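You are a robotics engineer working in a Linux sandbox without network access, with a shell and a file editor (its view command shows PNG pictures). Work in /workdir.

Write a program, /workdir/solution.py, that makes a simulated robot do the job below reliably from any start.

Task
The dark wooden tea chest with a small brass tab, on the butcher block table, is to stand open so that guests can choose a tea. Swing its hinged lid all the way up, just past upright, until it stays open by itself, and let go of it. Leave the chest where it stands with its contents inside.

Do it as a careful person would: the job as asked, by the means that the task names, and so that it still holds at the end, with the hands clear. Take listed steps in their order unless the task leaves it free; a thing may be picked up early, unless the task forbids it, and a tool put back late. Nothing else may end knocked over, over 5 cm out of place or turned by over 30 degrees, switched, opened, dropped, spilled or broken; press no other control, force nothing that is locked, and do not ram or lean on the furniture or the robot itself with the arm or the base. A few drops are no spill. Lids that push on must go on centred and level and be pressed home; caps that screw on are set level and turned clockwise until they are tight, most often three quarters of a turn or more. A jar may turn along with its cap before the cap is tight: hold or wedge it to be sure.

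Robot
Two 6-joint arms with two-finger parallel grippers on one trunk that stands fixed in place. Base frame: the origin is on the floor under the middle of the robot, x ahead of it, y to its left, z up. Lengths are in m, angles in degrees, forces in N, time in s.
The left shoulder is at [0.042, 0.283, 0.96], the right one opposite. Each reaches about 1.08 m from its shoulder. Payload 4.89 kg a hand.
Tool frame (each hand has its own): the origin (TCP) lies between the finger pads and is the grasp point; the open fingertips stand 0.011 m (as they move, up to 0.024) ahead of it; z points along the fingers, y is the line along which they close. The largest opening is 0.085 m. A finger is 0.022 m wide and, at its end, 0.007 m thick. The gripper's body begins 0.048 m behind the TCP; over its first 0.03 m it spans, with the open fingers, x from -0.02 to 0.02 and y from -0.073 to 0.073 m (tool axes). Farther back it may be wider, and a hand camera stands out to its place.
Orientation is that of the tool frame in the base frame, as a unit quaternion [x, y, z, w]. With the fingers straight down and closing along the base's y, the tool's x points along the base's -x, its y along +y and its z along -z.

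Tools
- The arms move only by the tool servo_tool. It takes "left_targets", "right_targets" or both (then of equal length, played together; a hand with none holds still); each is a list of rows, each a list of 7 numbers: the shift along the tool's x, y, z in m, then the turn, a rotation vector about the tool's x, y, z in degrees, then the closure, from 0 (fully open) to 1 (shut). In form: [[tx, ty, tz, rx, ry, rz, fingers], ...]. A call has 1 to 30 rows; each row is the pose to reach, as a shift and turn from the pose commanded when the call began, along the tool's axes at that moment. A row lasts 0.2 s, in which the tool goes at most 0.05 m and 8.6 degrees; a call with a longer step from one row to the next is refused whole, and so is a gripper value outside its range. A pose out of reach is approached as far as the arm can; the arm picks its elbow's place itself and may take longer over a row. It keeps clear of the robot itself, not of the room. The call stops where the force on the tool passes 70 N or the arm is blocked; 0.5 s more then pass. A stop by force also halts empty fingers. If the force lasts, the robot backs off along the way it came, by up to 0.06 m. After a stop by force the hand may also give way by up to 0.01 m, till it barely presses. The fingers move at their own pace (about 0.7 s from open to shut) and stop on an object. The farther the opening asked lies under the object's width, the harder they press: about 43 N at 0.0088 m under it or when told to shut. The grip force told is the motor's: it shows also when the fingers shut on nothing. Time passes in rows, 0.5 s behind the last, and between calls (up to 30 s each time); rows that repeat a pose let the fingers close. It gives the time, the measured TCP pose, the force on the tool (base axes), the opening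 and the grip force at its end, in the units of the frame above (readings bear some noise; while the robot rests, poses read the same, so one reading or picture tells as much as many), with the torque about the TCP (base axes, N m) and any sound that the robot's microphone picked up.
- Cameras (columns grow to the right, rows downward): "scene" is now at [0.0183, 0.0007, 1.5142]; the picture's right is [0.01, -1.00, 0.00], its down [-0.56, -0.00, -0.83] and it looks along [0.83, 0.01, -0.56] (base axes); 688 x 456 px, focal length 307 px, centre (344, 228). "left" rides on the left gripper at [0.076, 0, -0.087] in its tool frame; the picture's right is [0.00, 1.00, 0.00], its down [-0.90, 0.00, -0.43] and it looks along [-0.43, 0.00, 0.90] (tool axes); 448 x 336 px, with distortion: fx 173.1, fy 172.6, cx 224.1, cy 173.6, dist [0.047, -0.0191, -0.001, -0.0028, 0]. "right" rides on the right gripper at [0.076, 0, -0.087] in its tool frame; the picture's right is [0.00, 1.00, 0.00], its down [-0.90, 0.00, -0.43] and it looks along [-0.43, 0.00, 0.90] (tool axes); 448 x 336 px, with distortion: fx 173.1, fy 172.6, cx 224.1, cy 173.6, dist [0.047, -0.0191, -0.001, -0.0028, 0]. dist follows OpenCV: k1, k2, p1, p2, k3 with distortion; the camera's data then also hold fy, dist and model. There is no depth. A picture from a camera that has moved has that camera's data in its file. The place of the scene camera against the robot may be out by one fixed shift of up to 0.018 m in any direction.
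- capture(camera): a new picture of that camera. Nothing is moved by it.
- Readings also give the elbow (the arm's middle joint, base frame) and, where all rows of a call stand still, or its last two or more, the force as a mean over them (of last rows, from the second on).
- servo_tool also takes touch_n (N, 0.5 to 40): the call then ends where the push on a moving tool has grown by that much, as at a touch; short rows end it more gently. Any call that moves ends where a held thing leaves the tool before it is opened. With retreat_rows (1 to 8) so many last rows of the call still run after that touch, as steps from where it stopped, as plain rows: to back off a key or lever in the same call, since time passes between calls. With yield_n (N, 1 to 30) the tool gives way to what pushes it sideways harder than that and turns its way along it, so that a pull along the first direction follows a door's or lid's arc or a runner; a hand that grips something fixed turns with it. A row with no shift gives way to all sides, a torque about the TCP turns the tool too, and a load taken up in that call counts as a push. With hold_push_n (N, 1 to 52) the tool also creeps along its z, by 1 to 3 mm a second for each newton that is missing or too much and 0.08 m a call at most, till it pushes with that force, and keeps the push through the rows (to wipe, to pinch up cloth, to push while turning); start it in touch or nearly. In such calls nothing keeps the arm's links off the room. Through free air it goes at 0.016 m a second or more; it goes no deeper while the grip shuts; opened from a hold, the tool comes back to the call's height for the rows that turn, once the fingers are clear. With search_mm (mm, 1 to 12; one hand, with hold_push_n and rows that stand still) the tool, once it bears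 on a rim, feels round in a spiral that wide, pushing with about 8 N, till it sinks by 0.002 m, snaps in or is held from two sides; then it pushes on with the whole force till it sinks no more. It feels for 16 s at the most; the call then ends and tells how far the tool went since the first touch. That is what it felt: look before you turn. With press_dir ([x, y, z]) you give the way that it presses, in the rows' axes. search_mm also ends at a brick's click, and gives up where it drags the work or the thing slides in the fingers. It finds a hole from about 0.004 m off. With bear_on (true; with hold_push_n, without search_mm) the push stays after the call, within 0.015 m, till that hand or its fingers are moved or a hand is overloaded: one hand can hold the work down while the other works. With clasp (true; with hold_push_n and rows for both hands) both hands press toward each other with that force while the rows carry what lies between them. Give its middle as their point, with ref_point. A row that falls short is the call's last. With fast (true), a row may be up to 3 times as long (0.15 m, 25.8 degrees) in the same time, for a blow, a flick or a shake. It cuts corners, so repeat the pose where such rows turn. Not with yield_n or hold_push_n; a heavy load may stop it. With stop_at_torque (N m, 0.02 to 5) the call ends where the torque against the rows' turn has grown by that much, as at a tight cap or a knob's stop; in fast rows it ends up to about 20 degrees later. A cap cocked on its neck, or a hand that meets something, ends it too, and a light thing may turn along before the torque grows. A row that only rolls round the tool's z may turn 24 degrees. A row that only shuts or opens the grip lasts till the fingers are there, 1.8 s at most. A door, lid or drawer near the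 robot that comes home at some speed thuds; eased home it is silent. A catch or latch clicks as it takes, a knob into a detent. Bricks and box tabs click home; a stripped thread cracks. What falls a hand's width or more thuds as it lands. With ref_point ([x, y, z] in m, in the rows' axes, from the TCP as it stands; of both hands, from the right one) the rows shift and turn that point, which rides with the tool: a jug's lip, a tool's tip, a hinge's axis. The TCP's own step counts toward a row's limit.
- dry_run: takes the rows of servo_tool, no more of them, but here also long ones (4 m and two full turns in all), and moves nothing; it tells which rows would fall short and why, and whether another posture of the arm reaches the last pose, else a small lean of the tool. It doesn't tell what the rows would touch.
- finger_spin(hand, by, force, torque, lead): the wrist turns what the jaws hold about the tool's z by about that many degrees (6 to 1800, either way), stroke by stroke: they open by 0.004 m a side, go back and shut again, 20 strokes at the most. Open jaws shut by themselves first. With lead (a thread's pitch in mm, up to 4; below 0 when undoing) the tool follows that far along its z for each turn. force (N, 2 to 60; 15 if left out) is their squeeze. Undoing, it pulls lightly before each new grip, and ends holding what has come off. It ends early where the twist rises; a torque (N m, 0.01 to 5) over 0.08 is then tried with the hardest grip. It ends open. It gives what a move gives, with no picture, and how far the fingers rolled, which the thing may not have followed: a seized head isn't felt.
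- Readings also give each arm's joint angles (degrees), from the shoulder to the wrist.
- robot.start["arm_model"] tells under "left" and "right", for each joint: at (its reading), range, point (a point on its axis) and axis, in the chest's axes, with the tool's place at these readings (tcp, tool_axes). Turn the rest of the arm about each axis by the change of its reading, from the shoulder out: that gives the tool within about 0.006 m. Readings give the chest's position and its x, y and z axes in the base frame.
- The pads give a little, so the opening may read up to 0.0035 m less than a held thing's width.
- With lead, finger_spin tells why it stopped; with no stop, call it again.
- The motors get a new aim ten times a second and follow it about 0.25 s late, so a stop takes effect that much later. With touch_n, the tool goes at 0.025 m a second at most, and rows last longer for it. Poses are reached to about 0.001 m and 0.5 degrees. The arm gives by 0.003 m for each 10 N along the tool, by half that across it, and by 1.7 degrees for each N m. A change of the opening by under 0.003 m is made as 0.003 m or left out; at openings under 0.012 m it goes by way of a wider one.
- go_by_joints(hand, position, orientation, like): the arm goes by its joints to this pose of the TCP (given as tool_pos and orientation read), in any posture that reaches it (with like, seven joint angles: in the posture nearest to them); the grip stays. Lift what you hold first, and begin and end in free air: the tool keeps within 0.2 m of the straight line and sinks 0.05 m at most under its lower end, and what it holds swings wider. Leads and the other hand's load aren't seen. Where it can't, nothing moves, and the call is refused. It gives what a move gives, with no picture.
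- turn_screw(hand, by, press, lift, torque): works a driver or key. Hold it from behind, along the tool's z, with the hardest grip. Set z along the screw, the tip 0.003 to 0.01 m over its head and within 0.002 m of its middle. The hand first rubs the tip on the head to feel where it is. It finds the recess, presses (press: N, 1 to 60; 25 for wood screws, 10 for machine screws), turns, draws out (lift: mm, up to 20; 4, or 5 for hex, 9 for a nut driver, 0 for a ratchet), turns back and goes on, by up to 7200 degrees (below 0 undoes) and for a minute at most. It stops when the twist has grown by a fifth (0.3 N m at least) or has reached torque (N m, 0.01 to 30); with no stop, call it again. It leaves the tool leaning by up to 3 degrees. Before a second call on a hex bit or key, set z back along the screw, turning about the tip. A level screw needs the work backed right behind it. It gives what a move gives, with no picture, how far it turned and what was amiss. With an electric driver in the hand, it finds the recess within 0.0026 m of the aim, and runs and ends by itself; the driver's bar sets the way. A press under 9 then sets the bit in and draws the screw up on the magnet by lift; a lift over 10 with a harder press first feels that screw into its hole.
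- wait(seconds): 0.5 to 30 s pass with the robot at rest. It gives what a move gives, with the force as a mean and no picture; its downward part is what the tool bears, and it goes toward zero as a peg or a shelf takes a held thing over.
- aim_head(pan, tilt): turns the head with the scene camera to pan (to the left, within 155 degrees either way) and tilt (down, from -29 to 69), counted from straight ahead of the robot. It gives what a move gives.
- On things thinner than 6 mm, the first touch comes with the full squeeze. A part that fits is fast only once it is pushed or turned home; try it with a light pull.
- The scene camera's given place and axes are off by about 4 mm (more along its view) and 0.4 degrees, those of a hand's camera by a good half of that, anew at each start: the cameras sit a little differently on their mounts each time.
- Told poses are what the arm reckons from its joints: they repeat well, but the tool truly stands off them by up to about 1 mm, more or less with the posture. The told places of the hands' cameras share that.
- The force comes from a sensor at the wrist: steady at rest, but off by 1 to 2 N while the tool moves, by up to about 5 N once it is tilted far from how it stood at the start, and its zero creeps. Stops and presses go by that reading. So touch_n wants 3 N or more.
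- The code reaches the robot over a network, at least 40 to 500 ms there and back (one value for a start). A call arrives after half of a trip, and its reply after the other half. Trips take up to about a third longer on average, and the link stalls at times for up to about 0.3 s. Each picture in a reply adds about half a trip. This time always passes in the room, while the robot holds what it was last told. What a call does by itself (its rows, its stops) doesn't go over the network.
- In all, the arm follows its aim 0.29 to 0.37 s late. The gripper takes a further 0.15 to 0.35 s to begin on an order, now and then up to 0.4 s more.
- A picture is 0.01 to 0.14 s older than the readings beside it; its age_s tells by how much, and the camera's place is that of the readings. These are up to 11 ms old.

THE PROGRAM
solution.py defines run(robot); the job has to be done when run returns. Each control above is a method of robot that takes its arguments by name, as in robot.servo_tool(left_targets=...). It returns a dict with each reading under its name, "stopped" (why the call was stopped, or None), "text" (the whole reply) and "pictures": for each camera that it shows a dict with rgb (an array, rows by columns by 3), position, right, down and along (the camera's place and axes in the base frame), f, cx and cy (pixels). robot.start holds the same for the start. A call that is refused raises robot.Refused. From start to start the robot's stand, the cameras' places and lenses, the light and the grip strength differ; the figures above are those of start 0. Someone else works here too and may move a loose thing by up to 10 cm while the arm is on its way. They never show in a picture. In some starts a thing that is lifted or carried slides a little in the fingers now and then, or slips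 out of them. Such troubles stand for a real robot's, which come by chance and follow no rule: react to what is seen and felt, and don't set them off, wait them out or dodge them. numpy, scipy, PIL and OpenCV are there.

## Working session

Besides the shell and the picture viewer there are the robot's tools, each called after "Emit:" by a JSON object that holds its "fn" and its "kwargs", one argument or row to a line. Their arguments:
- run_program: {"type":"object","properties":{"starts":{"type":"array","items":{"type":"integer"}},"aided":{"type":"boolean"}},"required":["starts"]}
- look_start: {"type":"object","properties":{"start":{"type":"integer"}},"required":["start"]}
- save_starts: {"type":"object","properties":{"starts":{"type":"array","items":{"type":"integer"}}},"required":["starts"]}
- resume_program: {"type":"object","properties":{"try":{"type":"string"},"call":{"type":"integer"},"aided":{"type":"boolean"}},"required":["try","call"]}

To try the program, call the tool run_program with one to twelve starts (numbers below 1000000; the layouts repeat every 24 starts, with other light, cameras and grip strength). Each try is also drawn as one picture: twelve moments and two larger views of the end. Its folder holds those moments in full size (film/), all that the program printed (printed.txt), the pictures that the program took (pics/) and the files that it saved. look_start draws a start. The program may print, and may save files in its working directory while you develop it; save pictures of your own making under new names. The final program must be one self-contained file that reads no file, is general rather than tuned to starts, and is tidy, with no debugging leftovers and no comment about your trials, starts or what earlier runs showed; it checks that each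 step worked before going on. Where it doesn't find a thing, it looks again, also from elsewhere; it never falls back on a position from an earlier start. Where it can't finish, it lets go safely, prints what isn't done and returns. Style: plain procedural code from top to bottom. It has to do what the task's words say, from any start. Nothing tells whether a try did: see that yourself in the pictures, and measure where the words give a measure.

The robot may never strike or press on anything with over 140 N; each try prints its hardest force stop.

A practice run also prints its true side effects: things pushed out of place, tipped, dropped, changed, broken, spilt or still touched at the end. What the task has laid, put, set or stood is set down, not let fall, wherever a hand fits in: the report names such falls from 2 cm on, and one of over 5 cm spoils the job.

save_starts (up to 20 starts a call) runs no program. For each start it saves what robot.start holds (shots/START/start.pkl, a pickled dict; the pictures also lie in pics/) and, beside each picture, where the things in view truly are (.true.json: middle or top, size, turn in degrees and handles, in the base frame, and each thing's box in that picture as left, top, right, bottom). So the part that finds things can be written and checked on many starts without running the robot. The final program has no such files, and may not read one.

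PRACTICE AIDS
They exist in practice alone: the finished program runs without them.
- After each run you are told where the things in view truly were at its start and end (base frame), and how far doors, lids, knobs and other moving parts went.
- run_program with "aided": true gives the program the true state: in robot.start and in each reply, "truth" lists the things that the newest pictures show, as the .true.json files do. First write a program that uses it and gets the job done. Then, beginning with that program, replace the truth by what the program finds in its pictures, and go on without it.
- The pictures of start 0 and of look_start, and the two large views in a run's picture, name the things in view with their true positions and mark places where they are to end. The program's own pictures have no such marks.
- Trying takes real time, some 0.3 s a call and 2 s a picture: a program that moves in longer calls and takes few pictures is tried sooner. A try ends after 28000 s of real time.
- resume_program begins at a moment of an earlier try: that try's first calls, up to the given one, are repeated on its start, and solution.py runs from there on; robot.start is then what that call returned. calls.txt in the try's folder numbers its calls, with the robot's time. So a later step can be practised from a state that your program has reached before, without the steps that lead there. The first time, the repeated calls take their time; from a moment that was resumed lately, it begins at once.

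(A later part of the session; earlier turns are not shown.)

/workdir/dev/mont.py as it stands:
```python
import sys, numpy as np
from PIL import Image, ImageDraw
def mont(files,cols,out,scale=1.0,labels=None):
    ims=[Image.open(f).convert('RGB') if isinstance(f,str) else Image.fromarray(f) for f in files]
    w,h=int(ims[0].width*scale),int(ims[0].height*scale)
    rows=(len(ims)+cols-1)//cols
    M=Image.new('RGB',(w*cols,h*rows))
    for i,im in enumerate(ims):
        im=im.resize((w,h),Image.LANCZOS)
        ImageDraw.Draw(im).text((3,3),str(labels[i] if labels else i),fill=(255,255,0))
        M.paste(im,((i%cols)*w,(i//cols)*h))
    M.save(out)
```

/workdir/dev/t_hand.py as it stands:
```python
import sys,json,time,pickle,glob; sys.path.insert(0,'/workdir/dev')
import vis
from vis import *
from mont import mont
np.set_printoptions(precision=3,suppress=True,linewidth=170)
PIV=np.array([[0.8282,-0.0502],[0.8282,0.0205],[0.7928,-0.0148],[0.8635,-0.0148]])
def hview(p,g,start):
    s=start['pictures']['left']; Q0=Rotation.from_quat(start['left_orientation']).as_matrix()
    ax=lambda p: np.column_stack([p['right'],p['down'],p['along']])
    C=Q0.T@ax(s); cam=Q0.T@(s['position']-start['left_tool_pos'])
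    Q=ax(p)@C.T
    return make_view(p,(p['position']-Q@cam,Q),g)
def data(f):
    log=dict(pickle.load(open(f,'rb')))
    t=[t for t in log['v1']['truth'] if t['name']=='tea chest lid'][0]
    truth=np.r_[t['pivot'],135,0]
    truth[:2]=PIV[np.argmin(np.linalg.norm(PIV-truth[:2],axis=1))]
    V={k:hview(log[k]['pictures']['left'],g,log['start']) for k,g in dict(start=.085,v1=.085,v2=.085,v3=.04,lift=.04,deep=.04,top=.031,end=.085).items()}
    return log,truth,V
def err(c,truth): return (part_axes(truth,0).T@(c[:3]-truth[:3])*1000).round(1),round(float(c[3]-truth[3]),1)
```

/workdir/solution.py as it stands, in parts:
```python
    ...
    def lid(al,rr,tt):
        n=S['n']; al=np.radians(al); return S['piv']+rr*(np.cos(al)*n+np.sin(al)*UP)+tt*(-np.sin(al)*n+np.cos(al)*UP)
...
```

```bash
cd /workdir; cat > dev/main.py <<'E'
"""Opens the tea chest.

The chest is found by its outline and its brass tab. One finger goes under the tab and carries
the lid along its arc; the other finger catches the lid past upright and eases it onto its stop.
The fingers never squeeze, so the lid cannot drag the chest along.

A chest's pose is [x, y, z, heading, lid angle]: the middle of its hinge in the base frame, the
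direction in which its front faces, and how far the lid is raised (m and degrees).
"""

import cv2
import numpy as np
from scipy.ndimage import map_coordinates, maximum_filter, uniform_filter1d
from scipy.optimize import least_squares
from scipy.spatial.transform import Rotation

UP = np.array([0.0, 0.0, 1.0])

# The chest's shape, from the middle of its hinge: x to the front, y along the hinge, z up.
BODY, LID = 0, 1
BOXES = np.array([[[0.001, -0.120, -0.045], [0.101, 0.120, 0.0]],
                  [[0.0, -0.120, 0.0], [0.102, 0.120, 0.010]]])
BEVEL = 0.002
TAB = np.array([[0.102, -0.015, 0.002], [0.118, 0.015, 0.006]])
LID_STOP = 100.0
LID_OPEN = 95.0

FULL_OPENING = 0.085
WORK_OPENING = 0.05
PAD_HALF_WIDTH = 0.011
FIRST_SLOPE = 35.0
LAST_SLOPES = (55.0, 50.0, 45.0, 40.0)
TOUCH_N = 10.0
ATTEMPTS = 6


# ---- Geometry ----

def part_axes(chest, part):
    """The axes of the body or the lid, as columns."""
    return Rotation.from_euler("ZY", [chest[3], -chest[4] if part == LID else 0.0], degrees=True).as_matrix()


def place(chest, part, points):
    """Points given in the axes of the body or the lid, in the base frame."""
    return chest[:3] + np.asarray(points) @ part_axes(chest, part).T


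def at_angle(chest, angle):
    return np.r_[chest[:4], angle]


def turned_round(chest):
    """The same shut box with its hinge and its front swapped."""
    return np.r_[place(chest, BODY, [BOXES[LID, 1, 0], 0.0, 0.0]), chest[3] % 360 - 180, 0.0]


def apart(one, other):
    """How far the two ends of the hinge lie from one pose to the other, at most."""
    ends = [[0.0, BOXES[BODY, k, 1], 0.0] for k in (0, 1)]
    return np.linalg.norm(place(one, BODY, ends) - place(other, BODY, ends), axis=1).max()


def fingertip_lead(opening):
    """How far the fingertips stand ahead of the TCP; the fingers swing forward on links as they close."""
    return np.sqrt(0.0572 ** 2 - (opening / 2 - 0.005) ** 2) - 0.032


# ---- Pictures ----

def make_view(picture):
    """A picture's camera data, with the layers in which dark wood and brass stand out."""
    rgb = cv2.GaussianBlur(picture["rgb"].astype(np.float32), (0, 0), 0.7) + 6.0
    red, green, blue = np.moveaxis(rgb, -1, 0)
    return {
        "eye": np.array(picture["position"], float),
        "axes": np.column_stack([picture["right"], picture["down"], picture["along"]]),
        "focal": np.array([picture["f"], picture.get("fy", picture["f"])]),
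        "centre": np.array([picture["cx"], picture["cy"]]) - 0.5,
        "dist": picture.get("dist", np.zeros(5)),
        "pale": 2.0 * np.log(green) - np.log(red),
        "tone": green - 0.4 * red,
        "bright": rgb.mean(-1),
        "gold": 1.2 * green - blue,
        "free": np.ones_like(green),
    }


def hand_view(picture, reading, name, shift):
    """A hand camera's view, with the camera shifted on its mount and the fingers masked out."""
    view = make_view(picture)
    position, axes = tool_pose(reading, name)
    half = reading[name + "_opening"] / 2
    view["eye"] += view["axes"] @ shift
    view["tool"] = position, axes, half
    marks = [[PAD_HALF_WIDTH, -half, 0.024], [PAD_HALF_WIDTH, half, 0.024], [0.0, 0.0, -0.03]]
    left, right, palm = project(view, position + np.array(marks) @ axes.T).astype(int)
    view["free"][left[1] - 4:, :left[0] + 8] = 0
    view["free"][right[1] - 4:, right[0] - 8:] = 0
    view["free"][palm[1]:] = 0
    return view


def project(view, points):
    local = (points - view["eye"]) @ view["axes"]
    x, y = np.clip(np.moveaxis(local[..., :2], -1, 0) / np.maximum(local[..., 2], 1e-3), -1.8, 1.8)
    k1, k2, p1, p2, k3 = view["dist"]
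    r2 = x * x + y * y
    radial = 1 + r2 * (k1 + r2 * (k2 + r2 * k3))
    u = x * radial + 2 * p1 * x * y + p2 * (r2 + 2 * x * x)
    v = y * radial + 2 * p2 * x * y + p1 * (r2 + 2 * y * y)
    return np.stack([u, v], -1) * view["focal"] + view["centre"]


def sample(view, layer, pixels):
    return map_coordinates(view[layer], [pixels[..., 1], pixels[..., 0]], order=1,
                           mode="constant" if layer == "free" else "nearest")


def pixels_per_metre(view, chest):
    return view["focal"][0] / np.linalg.norm(chest[:3] - view["eye"])


def mount_shift(views):
    """How far a hand camera sits off its given place (its own axes), from where it sees the open pads."""
    shift = np.zeros(3)
    for step, count in ((0.001, (11, 11, 15)), (0.00025, (6, 6, 8))):
        ticks = [np.arange(-n, n + 1) * step for n in count]
        shifts = shift + np.stack(np.meshgrid(*ticks), -1).reshape(-1, 3)
        score = np.zeros(len(shifts))
        for view in views:
            position, axes, half = view["tool"]
            tip = fingertip_lead(2 * half)
            for side in (-1, 1):
                corner = np.array([-PAD_HALF_WIDTH, side * half, tip])
                for run_of_edge in ([2 * PAD_HALF_WIDTH, 0.0, 0.0], [0.0, 0.0, -0.03]):
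                    points = position + (corner + np.outer(np.linspace(0.12, 0.88, 8), run_of_edge)) @ axes.T
                    pixels = project(view, points - (shifts @ view["axes"].T)[:, None])
                    du, dv = project(view, points[-1]) - project(view, points[0])
                    inward = -side * np.sign(dv) * np.array([dv, -du]) / np.hypot(du, dv)
                    beyond, pad = sample(view, "bright", pixels + inward), sample(view, "bright", pixels - inward)
                    score += np.tanh((beyond - pad) / np.sqrt(beyond + pad) / 5).sum(1)
        shift = shifts[np.argmax(score)]
    return shift


# ---- The chest in a picture ----

def edge_points(box):
    """Points along the twelve edges of a box, and the normals of the two faces that meet at each."""
    found = []
    for k in range(3):
        i, j = (k + 1) % 3, (k + 2) % 3
        count = max(1, round((box[1, k] - box[0, k]) / 0.005))
        for along in np.linspace(box[0, k], box[1, k], 2 * count + 1)[1::2]:
            for end_i, end_j in ((0, 0), (0, 1), (1, 0), (1, 1)):
                entry = np.zeros((3, 3))
                entry[0, [k, i, j]] = along, box[end_i, i], box[end_j, j]
                entry[1, i], entry[2, j] = 2 * end_i - 1, 2 * end_j - 1
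                found.append(entry)
    return np.moveaxis(np.array(found), 1, 0)


EDGES = [edge_points(box + [[BEVEL], [-BEVEL]]) for box in BOXES]


def outline(view, chest, part):
    """The points of a part's contour that stand against the background, and the way out from each."""
    points, face_a, face_b = EDGES[part]
    axes, other_axes = part_axes(chest, part), part_axes(chest, 1 - part)
    sight = (view["eye"] - chest[:3]) @ axes - points
    on_contour = ((sight * face_a).sum(1) > 0) != ((sight * face_b).sum(1) > 0)
    outward = np.cross(np.cross(face_a, face_b), sight)
    outward *= (np.sign((outward * (face_a + face_b)).sum(1)) / np.linalg.norm(outward, axis=1))[:, None]
    points = points + BEVEL * outward
    eye = (view["eye"] - chest[:3]) @ other_axes
    rays = (points + 0.004 * outward) @ axes.T @ other_axes - eye + 1e-12
    crossings = (BOXES[1 - part][:, None] - eye) / rays
    misses_other_part = crossings.min(0).max(1) > crossings.max(0).min(1)
    keep = on_contour & misses_other_part
    return points[keep], outward[keep]


def contrast(view, chest):
    """How well the picture shows the chest's outline, darker and redder inside than out: up to 1."""
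    gap = max(0.003, 1.5 / pixels_per_metre(view, chest))
    steps, free = [], []
    for part in (BODY, LID):
        points, outward = outline(view, chest, part)
        inner, outer = (project(view, place(chest, part, points + way * outward)) for way in (-gap, gap))
        steps.extend(np.tanh((sample(view, "pale", outer) - sample(view, "pale", inner)) / 0.3))
        free.extend(sample(view, "free", inner) * sample(view, "free", outer))
    return np.dot(steps, free) / max(sum(free), 0.5 * len(free), 1.0)


def brass(view, chest):
    """How much more golden the picture is at the tab than on either side of it: up to 0.3."""
    spots = [[[dx, y + dy, 0.0] for dx in (-0.003, 0.003) for dy in (-0.008, 0.0, 0.008)] for y in (0.0, -0.04, 0.04)]
    pixels = project(view, place(chest, LID, TAB.mean(0) + spots))
    gold = sample(view, "gold", pixels).mean(1)
    lead = (gold[0] - gold[1:].max()) / sample(view, "bright", pixels).mean()
    return np.clip(lead, 0.0, 0.3) * sample(view, "free", pixels[0]).mean()


def likeness(view, chest):
    return contrast(view, chest) + brass(view, chest)


def nearest_edges(view, chest, part, reach):
    """For a part's contour: its points, the strongest edges within reach pixels, and their weighted normals."""
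    points, outward = outline(view, chest, part)
    pixels = project(view, place(chest, part, points))
    normals = project(view, place(chest, part, points + 0.001 * outward)) - pixels
    normals /= np.linalg.norm(normals, axis=1, keepdims=True) + 1e-9
    offsets = np.arange(-reach - 1.5, reach + 1.6, 0.5)
    lines = pixels[:, None] + offsets[:, None] * normals[:, None]
    tone, level = sample(view, "tone", lines), sample(view, "bright", lines)[:, 2:-2]
    rise = tone[:, 4:] - tone[:, :-4]
    rows, best = np.arange(len(points)), 1 + np.argmax((rise / np.sqrt(level))[:, 1:-1], axis=1)
    before, peak, after = (rise[rows, best + k] for k in (-1, 0, 1))
    fraction = np.clip(0.5 * (after - before) / np.maximum(2 * peak - before - after, 1e-6), -2, 2)
    edges = pixels + (offsets[best + 2] + 0.5 * fraction)[:, None] * normals
    weights = np.clip(peak / level[rows, best] / 0.12, 0, 1) * (sample(view, "free", lines).min(1) > 0.99)
    return points, edges, weights[:, None] * normals


def fit(views, chest, slack):
    """Pulls the chest's outline onto the edges that the views show; it may lie off by about slack."""
    spread = np.array([slack, slack, slack, 400 * slack, 3.0 if chest[4] > 0 else 0.0])
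    change = np.zeros(5)

    def misses(change):
        pose = chest + change * spread
        miss = np.concatenate([((project(view, place(pose, part, points)) - edges) * normals).sum(1) / softness
                               for view, part, softness, (points, edges, normals) in matches])
        return np.r_[0.5 * np.sign(miss) * np.sqrt(np.log1p(miss ** 2)), change]

    for share in (1.0, 0.5, 0.25, 0.0):
        matches = []
        for view in views:
            reach = max(2, round(share * slack * pixels_per_metre(view, chest)))
            matches += [(view, part, max(0.6, reach / 4), nearest_edges(view, chest + change * spread, part, reach))
                        for part in (BODY, LID)]
        change = least_squares(misses, change, method="lm", max_nfev=60).x
    return chest + change * spread


def likely_chests(view, middle, radius, heights):
    """Tries a shut chest at every place and heading around middle; gives the best few that differ."""
    cell = 0.01
    half = np.round((BOXES[BODY, 1, :2] - BOXES[BODY, 0, :2]) / 2 / cell).astype(int)
    ticks = np.arange(-radius - 0.14, radius + 0.14, cell)
    grid = np.stack(np.meshgrid(ticks, ticks, [0.0], indexing="ij"), -1)[:, :, 0]
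    found = []
    for height in heights:
        for heading in np.arange(0.0, 180.0, 7.5):
            frame = np.array([middle[0], middle[1], height, heading, 0.0])
            spots, eye = place(frame, BODY, grid), (view["eye"] - frame[:3]) @ part_axes(frame, BODY)
            pixels = np.array([project(view, spots + z * UP) for z in (BOXES[LID, 1, 2], BOXES[BODY, 0, 2])])
            pale, free = sample(view, "pale", pixels), sample(view, "free", pixels)
            score = 0.0
            for k in (0, 1):
                step = np.tanh((np.roll(pale, -1, k + 1) - np.roll(pale, 1, k + 1)) / 0.3)
                step *= np.roll(free, -1, k + 1) * np.roll(free, 1, k + 1)
                top, foot = uniform_filter1d(step, 2 * half[1 - k] - 1, axis=2 - k)
                for way in (-1, 1):
                    # A side that faces the camera meets the background at its foot, any other at its top.
                    side = way * np.where(way * (eye[k] - grid[..., k]) > 0, foot, top)
                    score = score + np.roll(side, -way * half[k], k) / 4
            peaks = (score == maximum_filter(score, 9)) & (score > 0.3) & (np.linalg.norm(grid, axis=-1) < radius)
            found += [(value, np.r_[spot, heading, 0.0]) for value, spot in zip(score[peaks], spots[peaks])]
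    chosen = []
    for _, pose in sorted(found, key=lambda entry: -entry[0]):
        if len(chosen) == 5:
            break
        gaps = [np.linalg.norm(project(view, pose[:3]) - project(view, other[:3])) for other in chosen]
        if min(gaps, default=np.inf) > 0.04 * pixels_per_metre(view, pose):
            chosen.append(pose)
    return [np.r_[place(pose, BODY, [-BOXES[LID, 1, 0] / 2, 0.0, 0.0]), pose[3:]] for pose in chosen]


def search(view, middle, radius, heights):
    """The shut chest within radius of middle, or None."""
    chests = [fit([view], seed, 0.018) for seed in likely_chests(view, middle, radius, heights)]
    chests += [turned_round(chest) for chest in chests]
    chests = [chest for chest in chests if brass(view, chest) > 0.1 and contrast(view, chest) > 0.6]
    return max(chests, key=lambda chest: likeness(view, chest), default=None)


def lid_angle(view, chest):
    """The lid angle that explains the picture best, for a chest whose place is known."""
    return max(np.arange(0.0, LID_STOP + 5, 2.0), key=lambda angle: likeness(view, at_angle(chest, angle)))


def recognise(view, chest):
    """The chest with its lid as it stands now, if it is still about at this place; else None."""
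    seen = fit([view], at_angle(chest, lid_angle(view, chest)), 0.008)
    return seen if contrast(view, seen) > 0.6 and apart(seen, chest) < 0.015 else None


# ---- The hand ----

def tool_pose(reading, name):
    return np.array(reading[name + "_tool_pos"]), Rotation.from_quat(reading[name + "_orientation"]).as_matrix()


def make_hand(start, name):
    """What is kept about a hand: its last reading, its resting pose and what is known of its camera."""
    shift = np.zeros(3)
    return {"name": name, "reading": start, "rest": (*tool_pose(start, name), FULL_OPENING), "shift": shift,
            "pad_views": [hand_view(start["pictures"][name], start, name, shift)]}


def rows_to(hand, poses):
    """Poses (position, axes, opening) as rows for servo_tool."""
    origin, frame = tool_pose(hand["reading"], hand["name"])
    return {hand["name"] + "_targets": [
        np.r_[(position - origin) @ frame, Rotation.from_matrix(frame.T @ axes).as_rotvec(degrees=True),
              1 - opening / FULL_OPENING].tolist() for position, axes, opening in poses]}


def move(robot, hand, poses, step=0.04, **options):
    """Goes through the poses on straight lines, at most step a row; tells whether it got there."""
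    here, frame = tool_pose(hand["reading"], hand["name"])
    path = []
    for position, axes, opening in poses:
        turn = Rotation.from_matrix(frame.T @ axes).as_rotvec()
        count = int(max(np.linalg.norm(position - here) / step, np.degrees(np.linalg.norm(turn)) / 7.0)) + 1
        path += [(here + share * (position - here), frame @ Rotation.from_rotvec(share * turn).as_matrix(), opening)
                 for share in np.arange(1, count + 1) / count]
        here, frame = position, axes
    for first in range(0, len(path), 30):
        part = path[first:first + 30]
        hand["reading"] = robot.servo_tool(**rows_to(hand, part), **options)
        reached = tool_pose(hand["reading"], hand["name"])[0]
        if hand["reading"]["stopped"] or np.linalg.norm(reached - part[-1][0]) > 0.005:
            return False
    return True


def look(robot, hand, calibrate=False):
    """A new view from the hand; with calibrate, the open fingers in it also serve to place its camera."""
    name = hand["name"]
    picture = robot.capture(camera=name)["pictures"][name]
    if calibrate and len(hand["pad_views"]) < 3:
        hand["pad_views"].append(hand_view(picture, hand["reading"], name, np.zeros(3)))
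        hand["shift"] = mount_shift(hand["pad_views"])
    return hand_view(picture, hand["reading"], name, hand["shift"])


def finger_pose(hand, chest, tip, slope, opening):
    """The pose with the lower fingertip at tip, pointing at the chest's front and down by slope."""
    front, side, _ = part_axes(chest, BODY).T
    cos, sin = np.cos(np.radians(slope)), np.sin(np.radians(slope))
    ahead, below = -cos * front - sin * UP, sin * front - cos * UP
    camera_side = side if hand["name"] == "left" else -side
    position = tip - below * opening / 2 - ahead * fingertip_lead(opening)
    return position, np.column_stack([camera_side, np.cross(ahead, camera_side), ahead]), opening


def high_pose(hand, chest):
    """Above the chest, clear of its lid at any angle, with all of it in the camera's view."""
    position, axes, opening = finger_pose(hand, chest, place(chest, BODY, [0.17, 0.0, 0.17]), 58.0, FULL_OPENING)
    return position - 0.03 * axes[:, 0], axes, opening


def low_pose(hand, chest):
    """Before the tab, and still higher than the shut lid."""
    return finger_pose(hand, chest, place(chest, BODY, [0.19, 0.0, 0.035]), 45.0, FULL_OPENING)


def swing_pose(hand, chest, angle, last_slope, opening=None):
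    """The pose in which the lower finger bears the lid at this angle.

    The finger first lifts the tab, then slides in under the lid. Near the top the fingers close so far
    that the upper one overlaps the tab from behind, with a little play.
    """
    overlap, play = 0.010, 0.006
    lean = np.radians(LID_STOP - last_slope)
    last_opening = (TAB[1, 2] + play + overlap * np.tan(lean)) / np.cos(lean)
    last_radius = TAB[1, 0] - overlap - last_opening * np.sin(lean)
    slope = np.interp(angle, [0, 25, LID_STOP], [FIRST_SLOPE, min(45.0, last_slope), last_slope])
    radius = np.interp(angle, [14, 25, LID_STOP], [TAB[1, 0] - 0.009, 0.09, last_radius])
    sag = min(0.0, TAB[0, 2] - (TAB[1, 0] - radius) * np.tan(np.radians(slope - angle)))
    tip = place(at_angle(chest, angle), LID, [radius, 0.0, sag])
    return finger_pose(hand, chest, tip, slope, opening or np.interp(angle, [50, 70], [WORK_OPENING, last_opening]))


def drawn_back(pose, distance):
    position, axes, opening = pose
    return position - distance * axes[:, 2], axes, opening


def reachable(robot, hand, poses):
    reply = robot.dry_run(**rows_to(hand, poses))
    print("DRY", reply)
    return True


# ---- The steps of the job ----

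def find_chest(robot, hands):
    """Looks for the chest within the arms' reach: with the head, then also from the hands and from new places."""
    def in_reach(view):
        return search(view, (0.7, 0.0), 0.5, np.arange(0.7, 1.16, 0.05))

    for lift, head_poses in ((0.0, [None]), (0.12, [(0, 40), (25, 40), (-25, 40)])):
        for hand in hands:
            position, axes, opening = hand["rest"]
            if np.linalg.norm(tool_pose(hand["reading"], hand["name"])[0] - position - lift * UP) > 0.01:
                move(robot, hand, [(position + lift * UP, axes, opening)])
        for head_pose in head_poses:
            if head_pose:
                robot.aim_head(pan=head_pose[0], tilt=head_pose[1])
            chest = in_reach(make_view(robot.capture(camera="scene")["pictures"]["scene"]))
            if chest is not None:
                return chest
        for hand in hands:
            chest = in_reach(look(robot, hand))
            if chest is not None:
                return chest
    return None


def survey(robot, hand, chest):
    """Looks at the chest from above, following it if it stands elsewhere; gives its pose and the view."""
    for _ in range(3):
        move(robot, hand, [high_pose(hand, chest)])
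        view = look(robot, hand, calibrate=True)
        seen = recognise(view, chest)
        if seen is None:
            seen = search(view, place(chest, BODY, BOXES[BODY].mean(0)), 0.18, chest[2] + np.array([-0.025, 0.0, 0.025]))
        if seen is None:
            break
        chest, was_centred = seen, apart(seen, chest) < 0.04
        if was_centred:
            return chest, view
    return None, None


def reach_under_tab(robot, hand, chest, first_view, last_slope):
    """Comes closer in stages, looking at each, and slips the lower finger under the tab.

    Gives the chest's refined pose, or None if it has moved or the hand met something.
    """
    views = [first_view]

    def under_tab():
        return swing_pose(hand, chest, chest[4] - 6.0, last_slope, WORK_OPENING)

    for close in (False, True):
        if close:
            arrived = move(robot, hand, [drawn_back(under_tab(), 0.035 + 0.04 * (chest[4] > 10))], 0.01, touch_n=TOUCH_N)
        else:
            arrived = move(robot, hand, [low_pose(hand, chest)], 0.03)
        views.append(look(robot, hand))
        if not arrived or recognise(views[-1], chest) is None:
            return None
        chest = fit(views, chest, 0.005)
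        if contrast(views[-1], chest) < 0.5:
            return None
    return chest if move(robot, hand, [drawn_back(under_tab(), 0.025), under_tab()], 0.005, touch_n=TOUCH_N) else None


def swing_lid(robot, hand, chest, last_slope):
    """Carries the lid up to its stop, checking on the way that it is on the finger; else lowers it again."""
    def along_arc(first, last, step):
        angles = np.linspace(first, last, int(abs(last - first) / 3) + 2)
        return move(robot, hand, [swing_pose(hand, chest, angle, last_slope) for angle in angles], step, touch_n=TOUCH_N)

    angle = chest[4]
    for goal in (30.0, 75.0):
        if angle < goal:
            if not along_arc(angle, goal, 0.007) or lid_angle(look(robot, hand), chest) < goal - 12:
                return
            angle = goal
    along_arc(angle, LID_STOP - 1.0, 0.003)


def let_go(robot, hand):
    """Opens the fingers and draws them straight back."""
    position, axes = tool_pose(hand["reading"], hand["name"])
    pose = position, axes, WORK_OPENING + 0.015
    move(robot, hand, [pose] * 3 + [drawn_back(pose, 0.09)], 0.015)


def run(robot):
    hands = [make_hand(robot.start, name) for name in ("left", "right")]
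    hand = chest = None
    problem = "its lid does not stay open"
    for attempt in range(ATTEMPTS + 1):
        if chest is None:
            chest = find_chest(robot, hands)
            if chest is None:
                problem = "it was not found"
                break
            hand = hands[0] if np.sin(np.radians(chest[3])) >= 0 else hands[1]
        chest, view = survey(robot, hand, chest)
        if chest is None:
            continue
        if chest[4] >= LID_OPEN:
            problem = None
            break
        if attempt == ATTEMPTS:
            break
        last_slope = next((slope for slope in LAST_SLOPES if reachable(
            robot, hand, [swing_pose(hand, chest, angle, slope) for angle in (0, 50, LID_STOP + 3)])), None)
        if last_slope is None:
            problem = "its lid is out of reach"
            break
        measured = reach_under_tab(robot, hand, chest, view, last_slope)
        if measured is not None:
            chest = measured
            swing_lid(robot, hand, chest, last_slope)
        let_go(robot, hand)
    if hand is not None:
        move(robot, hand, [hand["rest"]])
    print(f"Not done: the tea chest is not open; {problem}." if problem else "The tea chest stands open.")
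E
cat > dev/tail.py <<'E'


# ---- DEV ----
import pickle, time
np.set_printoptions(precision=4, suppress=True, linewidth=170)
LOG = []
def _wrap(name, show):
    f = globals()[name]
    def g(*a, **k):
        t = time.process_time(); r = f(*a, **k)
        print(name, show(a, k, r), f"{time.process_time()-t:.1f}s")
        return r
    globals()[name] = g
def _c(view, c): return None if c is None else (c, round(float(contrast(view, c)), 2), round(float(brass(view, c)), 2))
_wrap("search", lambda a, k, r: _c(a[0], r))
_wrap("recognise", lambda a, k, r: _c(a[0], r))
_wrap("lid_angle", lambda a, k, r: (r, round(float(likeness(a[0], at_angle(a[1], r))), 2), round(float(likeness(a[0], at_angle(a[1], 0))), 2)))
_wrap("mount_shift", lambda a, k, r: r * 1000)
_wrap("reach_under_tab", lambda a, k, r: r)
def _m(a, k, r):
    R = a[1]["reading"]; n = a[1]["name"]
    d = {t["name"]: t for t in R.get("truth", [])}.get("tea chest lid", {})
    return (r, R["clock"], R["stopped"], R[n + "_ft_force"], R[n + "_joint angles"][3], d.get("now"), d.get("pivot"),
            [l for l in R["text"].split("\n") if any(w in l.lower() for w in ("sound", "thud", "heard", "short"))])
_wrap("move", _m)
_hv = hand_view
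def hand_view(picture, reading, name, shift):
    if not LOG or LOG[-1][0] is not picture: LOG.append((picture, {k: v for k, v in reading.items() if k != "pictures"}, name))
    return _hv(picture, reading, name, shift)
_run = run
def run(robot):
    try: _run(robot)
    finally: pickle.dump(LOG, open("log.pkl", "wb"))
E
cat > dev/t3.py <<'E'
import sys,glob,pickle,time,json; sys.path.insert(0,'/workdir/dev')
import t_hand, main
from main import *
np.set_printoptions(precision=3,suppress=True,linewidth=170)
for f in sorted(glob.glob('/workdir/runs/005_*/log.pkl')):
    log,truth,V=t_hand.data(f)
    def hv(k,shift):
        p,Q=V[k]['tool']; rd={'left_tool_pos':p,'left_orientation':Rotation.from_matrix(Q).as_quat(),'left_opening':V[k]['opening']}
        return hand_view(log[k]['pictures']['left'],rd,'left',shift)
    t=time.time()
    print(f,[(mount_shift([hv(k,np.zeros(3)) for k in ks])*1000).tolist() for ks in (['start'],['v1'],['v2'])],time.time()-t)
    s=mount_shift([hv(k,np.zeros(3)) for k in ['start','v1']])
    W={k:hv(k,s) for k in V}
    c=search(W['v1'],truth[:2],0.18,0.954+np.array([-.025,0,.025]))
    print('  ',t_hand.err(c,truth),round(contrast(W['v1'],c),2),brass(W['v1'],c))
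    c=fit([W[k] for k in ['v1','v2','v3']],c,0.005); print('  ',t_hand.err(c,truth),[round(float(contrast(W[k],c)),2) for k in ['v1','v2','v3']])
    for k in ['v1','v2','v3','lift','deep','top','end']:
        a=lid_angle(W[k],c); r=recognise(W[k],c)
        print('     ',k,a,round(likeness(W[k],at_angle(c,a)),2),round(likeness(W[k],at_angle(c,0)),2),None if r is None else (t_hand.err(r,truth),round(float(r[4]),1),round(float(contrast(W[k],r)),2)))
E
python3 dev/t3.py
```

```text
/workdir/runs/005_start1/log.pkl [[0.0, -1.25, 3.2500000000000004], [0.0, -1.25, 3.5], [0.0, -1.5, 3.5]] 0.2688627243041992
   (array([-1.9,  0.6, -4.1]), -0.2) 0.75 0.3
   (array([-2.8, -0.1, -3. ]), 0.2) [0.8, 0.96, 0.98]
      v1 0.0 1.1 1.1 ((array([-2. ,  0.5, -4.2]), -0.1), 0.0, 0.76)
      v2 2.0 1.26 1.26 ((array([-2.8, -0.1, -3.2]), 0.2), 0.4, 0.96)
      v3 0.0 1.28 1.28 ((array([-2.9, -0.4, -3.2]), 0.5), 0.0, 0.98)
      lift 16.0 1.19 0.8 ((array([-2.4, -0.2, -3.2]), 0.0), 14.7, 0.89)
      deep 28.0 0.91 0.7 ((array([ 1.4, -0.5, -0.7]), 0.2), 25.1, 0.69)
      top 96.0 0.68 0.33 None
      end 98.0 1.05 0.45 ((array([-3.7,  0.3, -5. ]), 0.2), 98.6, 0.91)
/workdir/runs/005_start14/log.pkl [[1.75, 2.0, -3.5], [2.0, 1.75, -3.2500000000000004], [2.0, 1.75, -3.2500000000000004]] 0.24522948265075684
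   (array([-0.9,  2. , -4.9]), -0.4) 0.7 0.3
   (array([-2.3,  1.6, -4.3]), 0.0) [0.78, 0.95, 0.97]
      v1 0.0 1.08 1.08 ((array([-1. ,  1.9, -4.9]), -0.3), 0.0, 0.7)
      v2 0.0 1.25 1.25 ((array([-2.3,  1.9, -4.3]), -0.2), 0.0, 0.95)
      v3 0.0 1.27 1.27 ((array([-1.6,  0.3, -4.2]), 0.7), 0.0, 0.97)
      lift 18.0 1.07 0.72 ((array([ 1.4,  0. , -1.7]), -1.2), 16.7, 0.87)
      deep 28.0 0.77 0.57 ((array([ 3.6,  0.1, -0.6]), -0.1), 25.2, 0.65)
      top 96.0 0.72 0.26 ((array([-0.9,  1.6, -5.2]), 0.3), 99.4, 0.68)
      end 96.0 0.93 0.36 ((array([-2.5,  1.5, -6. ]), -0.1), 99.0, 0.87)
/workdir/runs/005_start18/log.pkl [[-0.5, -1.5, -0.75], [-0.5, -1.5, -1.0], [-0.5, -1.5, -1.0]] 0.24753618240356445
   (array([-1.7, -3.2, -3. ]), 0.2) 0.83 0.3
   (array([-2.3, -2.8, -1.1]), 0.3) [0.86, 0.97, 0.98]
      v1 0.0 1.16 1.16 ((array([-1.3, -3.1, -2.9]), -0.0), 0.0, 0.81)
      v2 0.0 1.27 1.27 ((array([-2.7, -2.8, -1.4]), 0.1), 0.0, 0.97)
      v3 0.0 1.28 1.28 ((array([-2. , -2.9, -0.8]), 0.3), 0.0, 0.98)
      lift 16.0 1.25 0.79 ((array([-2.2, -2.8, -1.1]), -0.1), 14.5, 0.97)
      deep 28.0 1.14 0.73 ((array([-2.8, -2.5, -2.1]), -0.1), 25.8, 0.94)
      top 96.0 0.83 0.35 ((array([-1.3, -2.4, -3.2]), 0.3), 99.9, 0.76)
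      end 98.0 1.02 0.41 ((array([-2.8, -2.7, -3.9]), 0.2), 99.2, 0.91)
/workdir/runs/005_start2/log.pkl [[-1.5, -1.0, -2.2500000000000004], [-1.5, -0.75, -2.2500000000000004], [-1.5, -0.75, -2.2500000000000004]] 0.20329546928405762
   (array([-1.1, -0.1, -3. ]), -0.0) 0.82 0.3
   (array([-2.4, -0.6, -2. ]), 0.2) [0.87, 0.97, 0.99]
      v1 0.0 1.17 1.17 ((array([-1.2, -0.1, -3. ]), -0.0), 0.0, 0.83)
      v2 0.0 1.27 1.27 ((array([-2.5, -0.5, -2.5]), 0.2), 0.0, 0.97)
      v3 0.0 1.29 1.29 ((array([-3. , -0.8, -1.7]), 0.4), 0.0, 0.99)
      lift 18.0 1.2 0.76 ((array([-2.7, -0.7, -2.2]), -0.1), 15.0, 0.95)
      deep 28.0 1.01 0.75 ((array([-2.9, -0.2, -3. ]), 0.2), 26.1, 0.88)
      top 98.0 0.81 0.35 ((array([-1.1,  0.2, -3.9]), 0.2), 100.8, 0.68)
      end 98.0 1.07 0.44 ((array([-8.1, -0.3, -3.1]), 0.1), 95.0, 0.92)
/workdir/runs/005_start20/log.pkl [[-2.5, 3.0, 8.0], [-2.5, 3.0, 7.5], [1.0, 0.5, -2.5]] 0.21930217742919922
   (array([-0.2, -0.3, -3.1]), -0.3) 0.72 0.3
   (array([-0.6, -0.7, -1.3]), 0.1) [0.78, 0.96, 0.97]
      v1 0.0 1.08 1.08 ((array([ -4.2,  -5.2, -10.2]), -0.2), 0.0, 0.65)
      v2 0.0 1.26 1.26 ((array([-0.7, -0.6, -1.5]), -0.1), 0.0, 0.96)
      v3 0.0 1.27 1.27 ((array([-0.3, -1. , -1. ]), 0.1), 0.0, 0.97)
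      lift 16.0 1.04 0.75 ((array([-0.1, -1.2, -1.1]), -0.2), 14.7, 0.76)
      deep 28.0 0.77 0.61 None
      top 98.0 0.53 0.19 None
      end 98.0 1.07 0.39 ((array([-0.9, -0.3, -3.5]), 0.0), 99.4, 0.88)
/workdir/runs/005_start3/log.pkl [[1.0, -3.0, -0.75], [1.0, -2.75, -0.75], [1.0, -2.75, -0.75]] 0.2440643310546875
   (array([-2.3, -0.8, -3.3]), -0.1) 0.77 0.3
   (array([-2.9, -0.9, -1.3]), 0.3) [0.81, 0.97, 0.98]
      v1 0.0 1.11 1.11 ((array([-2.4, -0.9, -3.2]), 0.1), 0.0, 0.78)
      v2 0.0 1.27 1.27 ((array([-3. , -0.9, -1.5]), 0.2), 0.0, 0.97)
      v3 0.0 1.28 1.28 ((array([-2.7, -0.9, -1. ]), 0.4), 0.0, 0.98)
      lift 16.0 1.21 0.77 ((array([-2.8, -0.8, -1.1]), 0.2), 13.9, 0.95)
      deep 28.0 0.88 0.66 ((array([-4.8,  0.4, -2.8]), 0.1), 25.0, 0.88)
      top 98.0 0.88 0.61 ((array([-2.7,  0.1, -3.4]), 0.3), 100.0, 0.75)
      end 98.0 1.08 0.54 ((array([-6.8, -0.5, -2.4]), 0.2), 96.8, 0.96)
```

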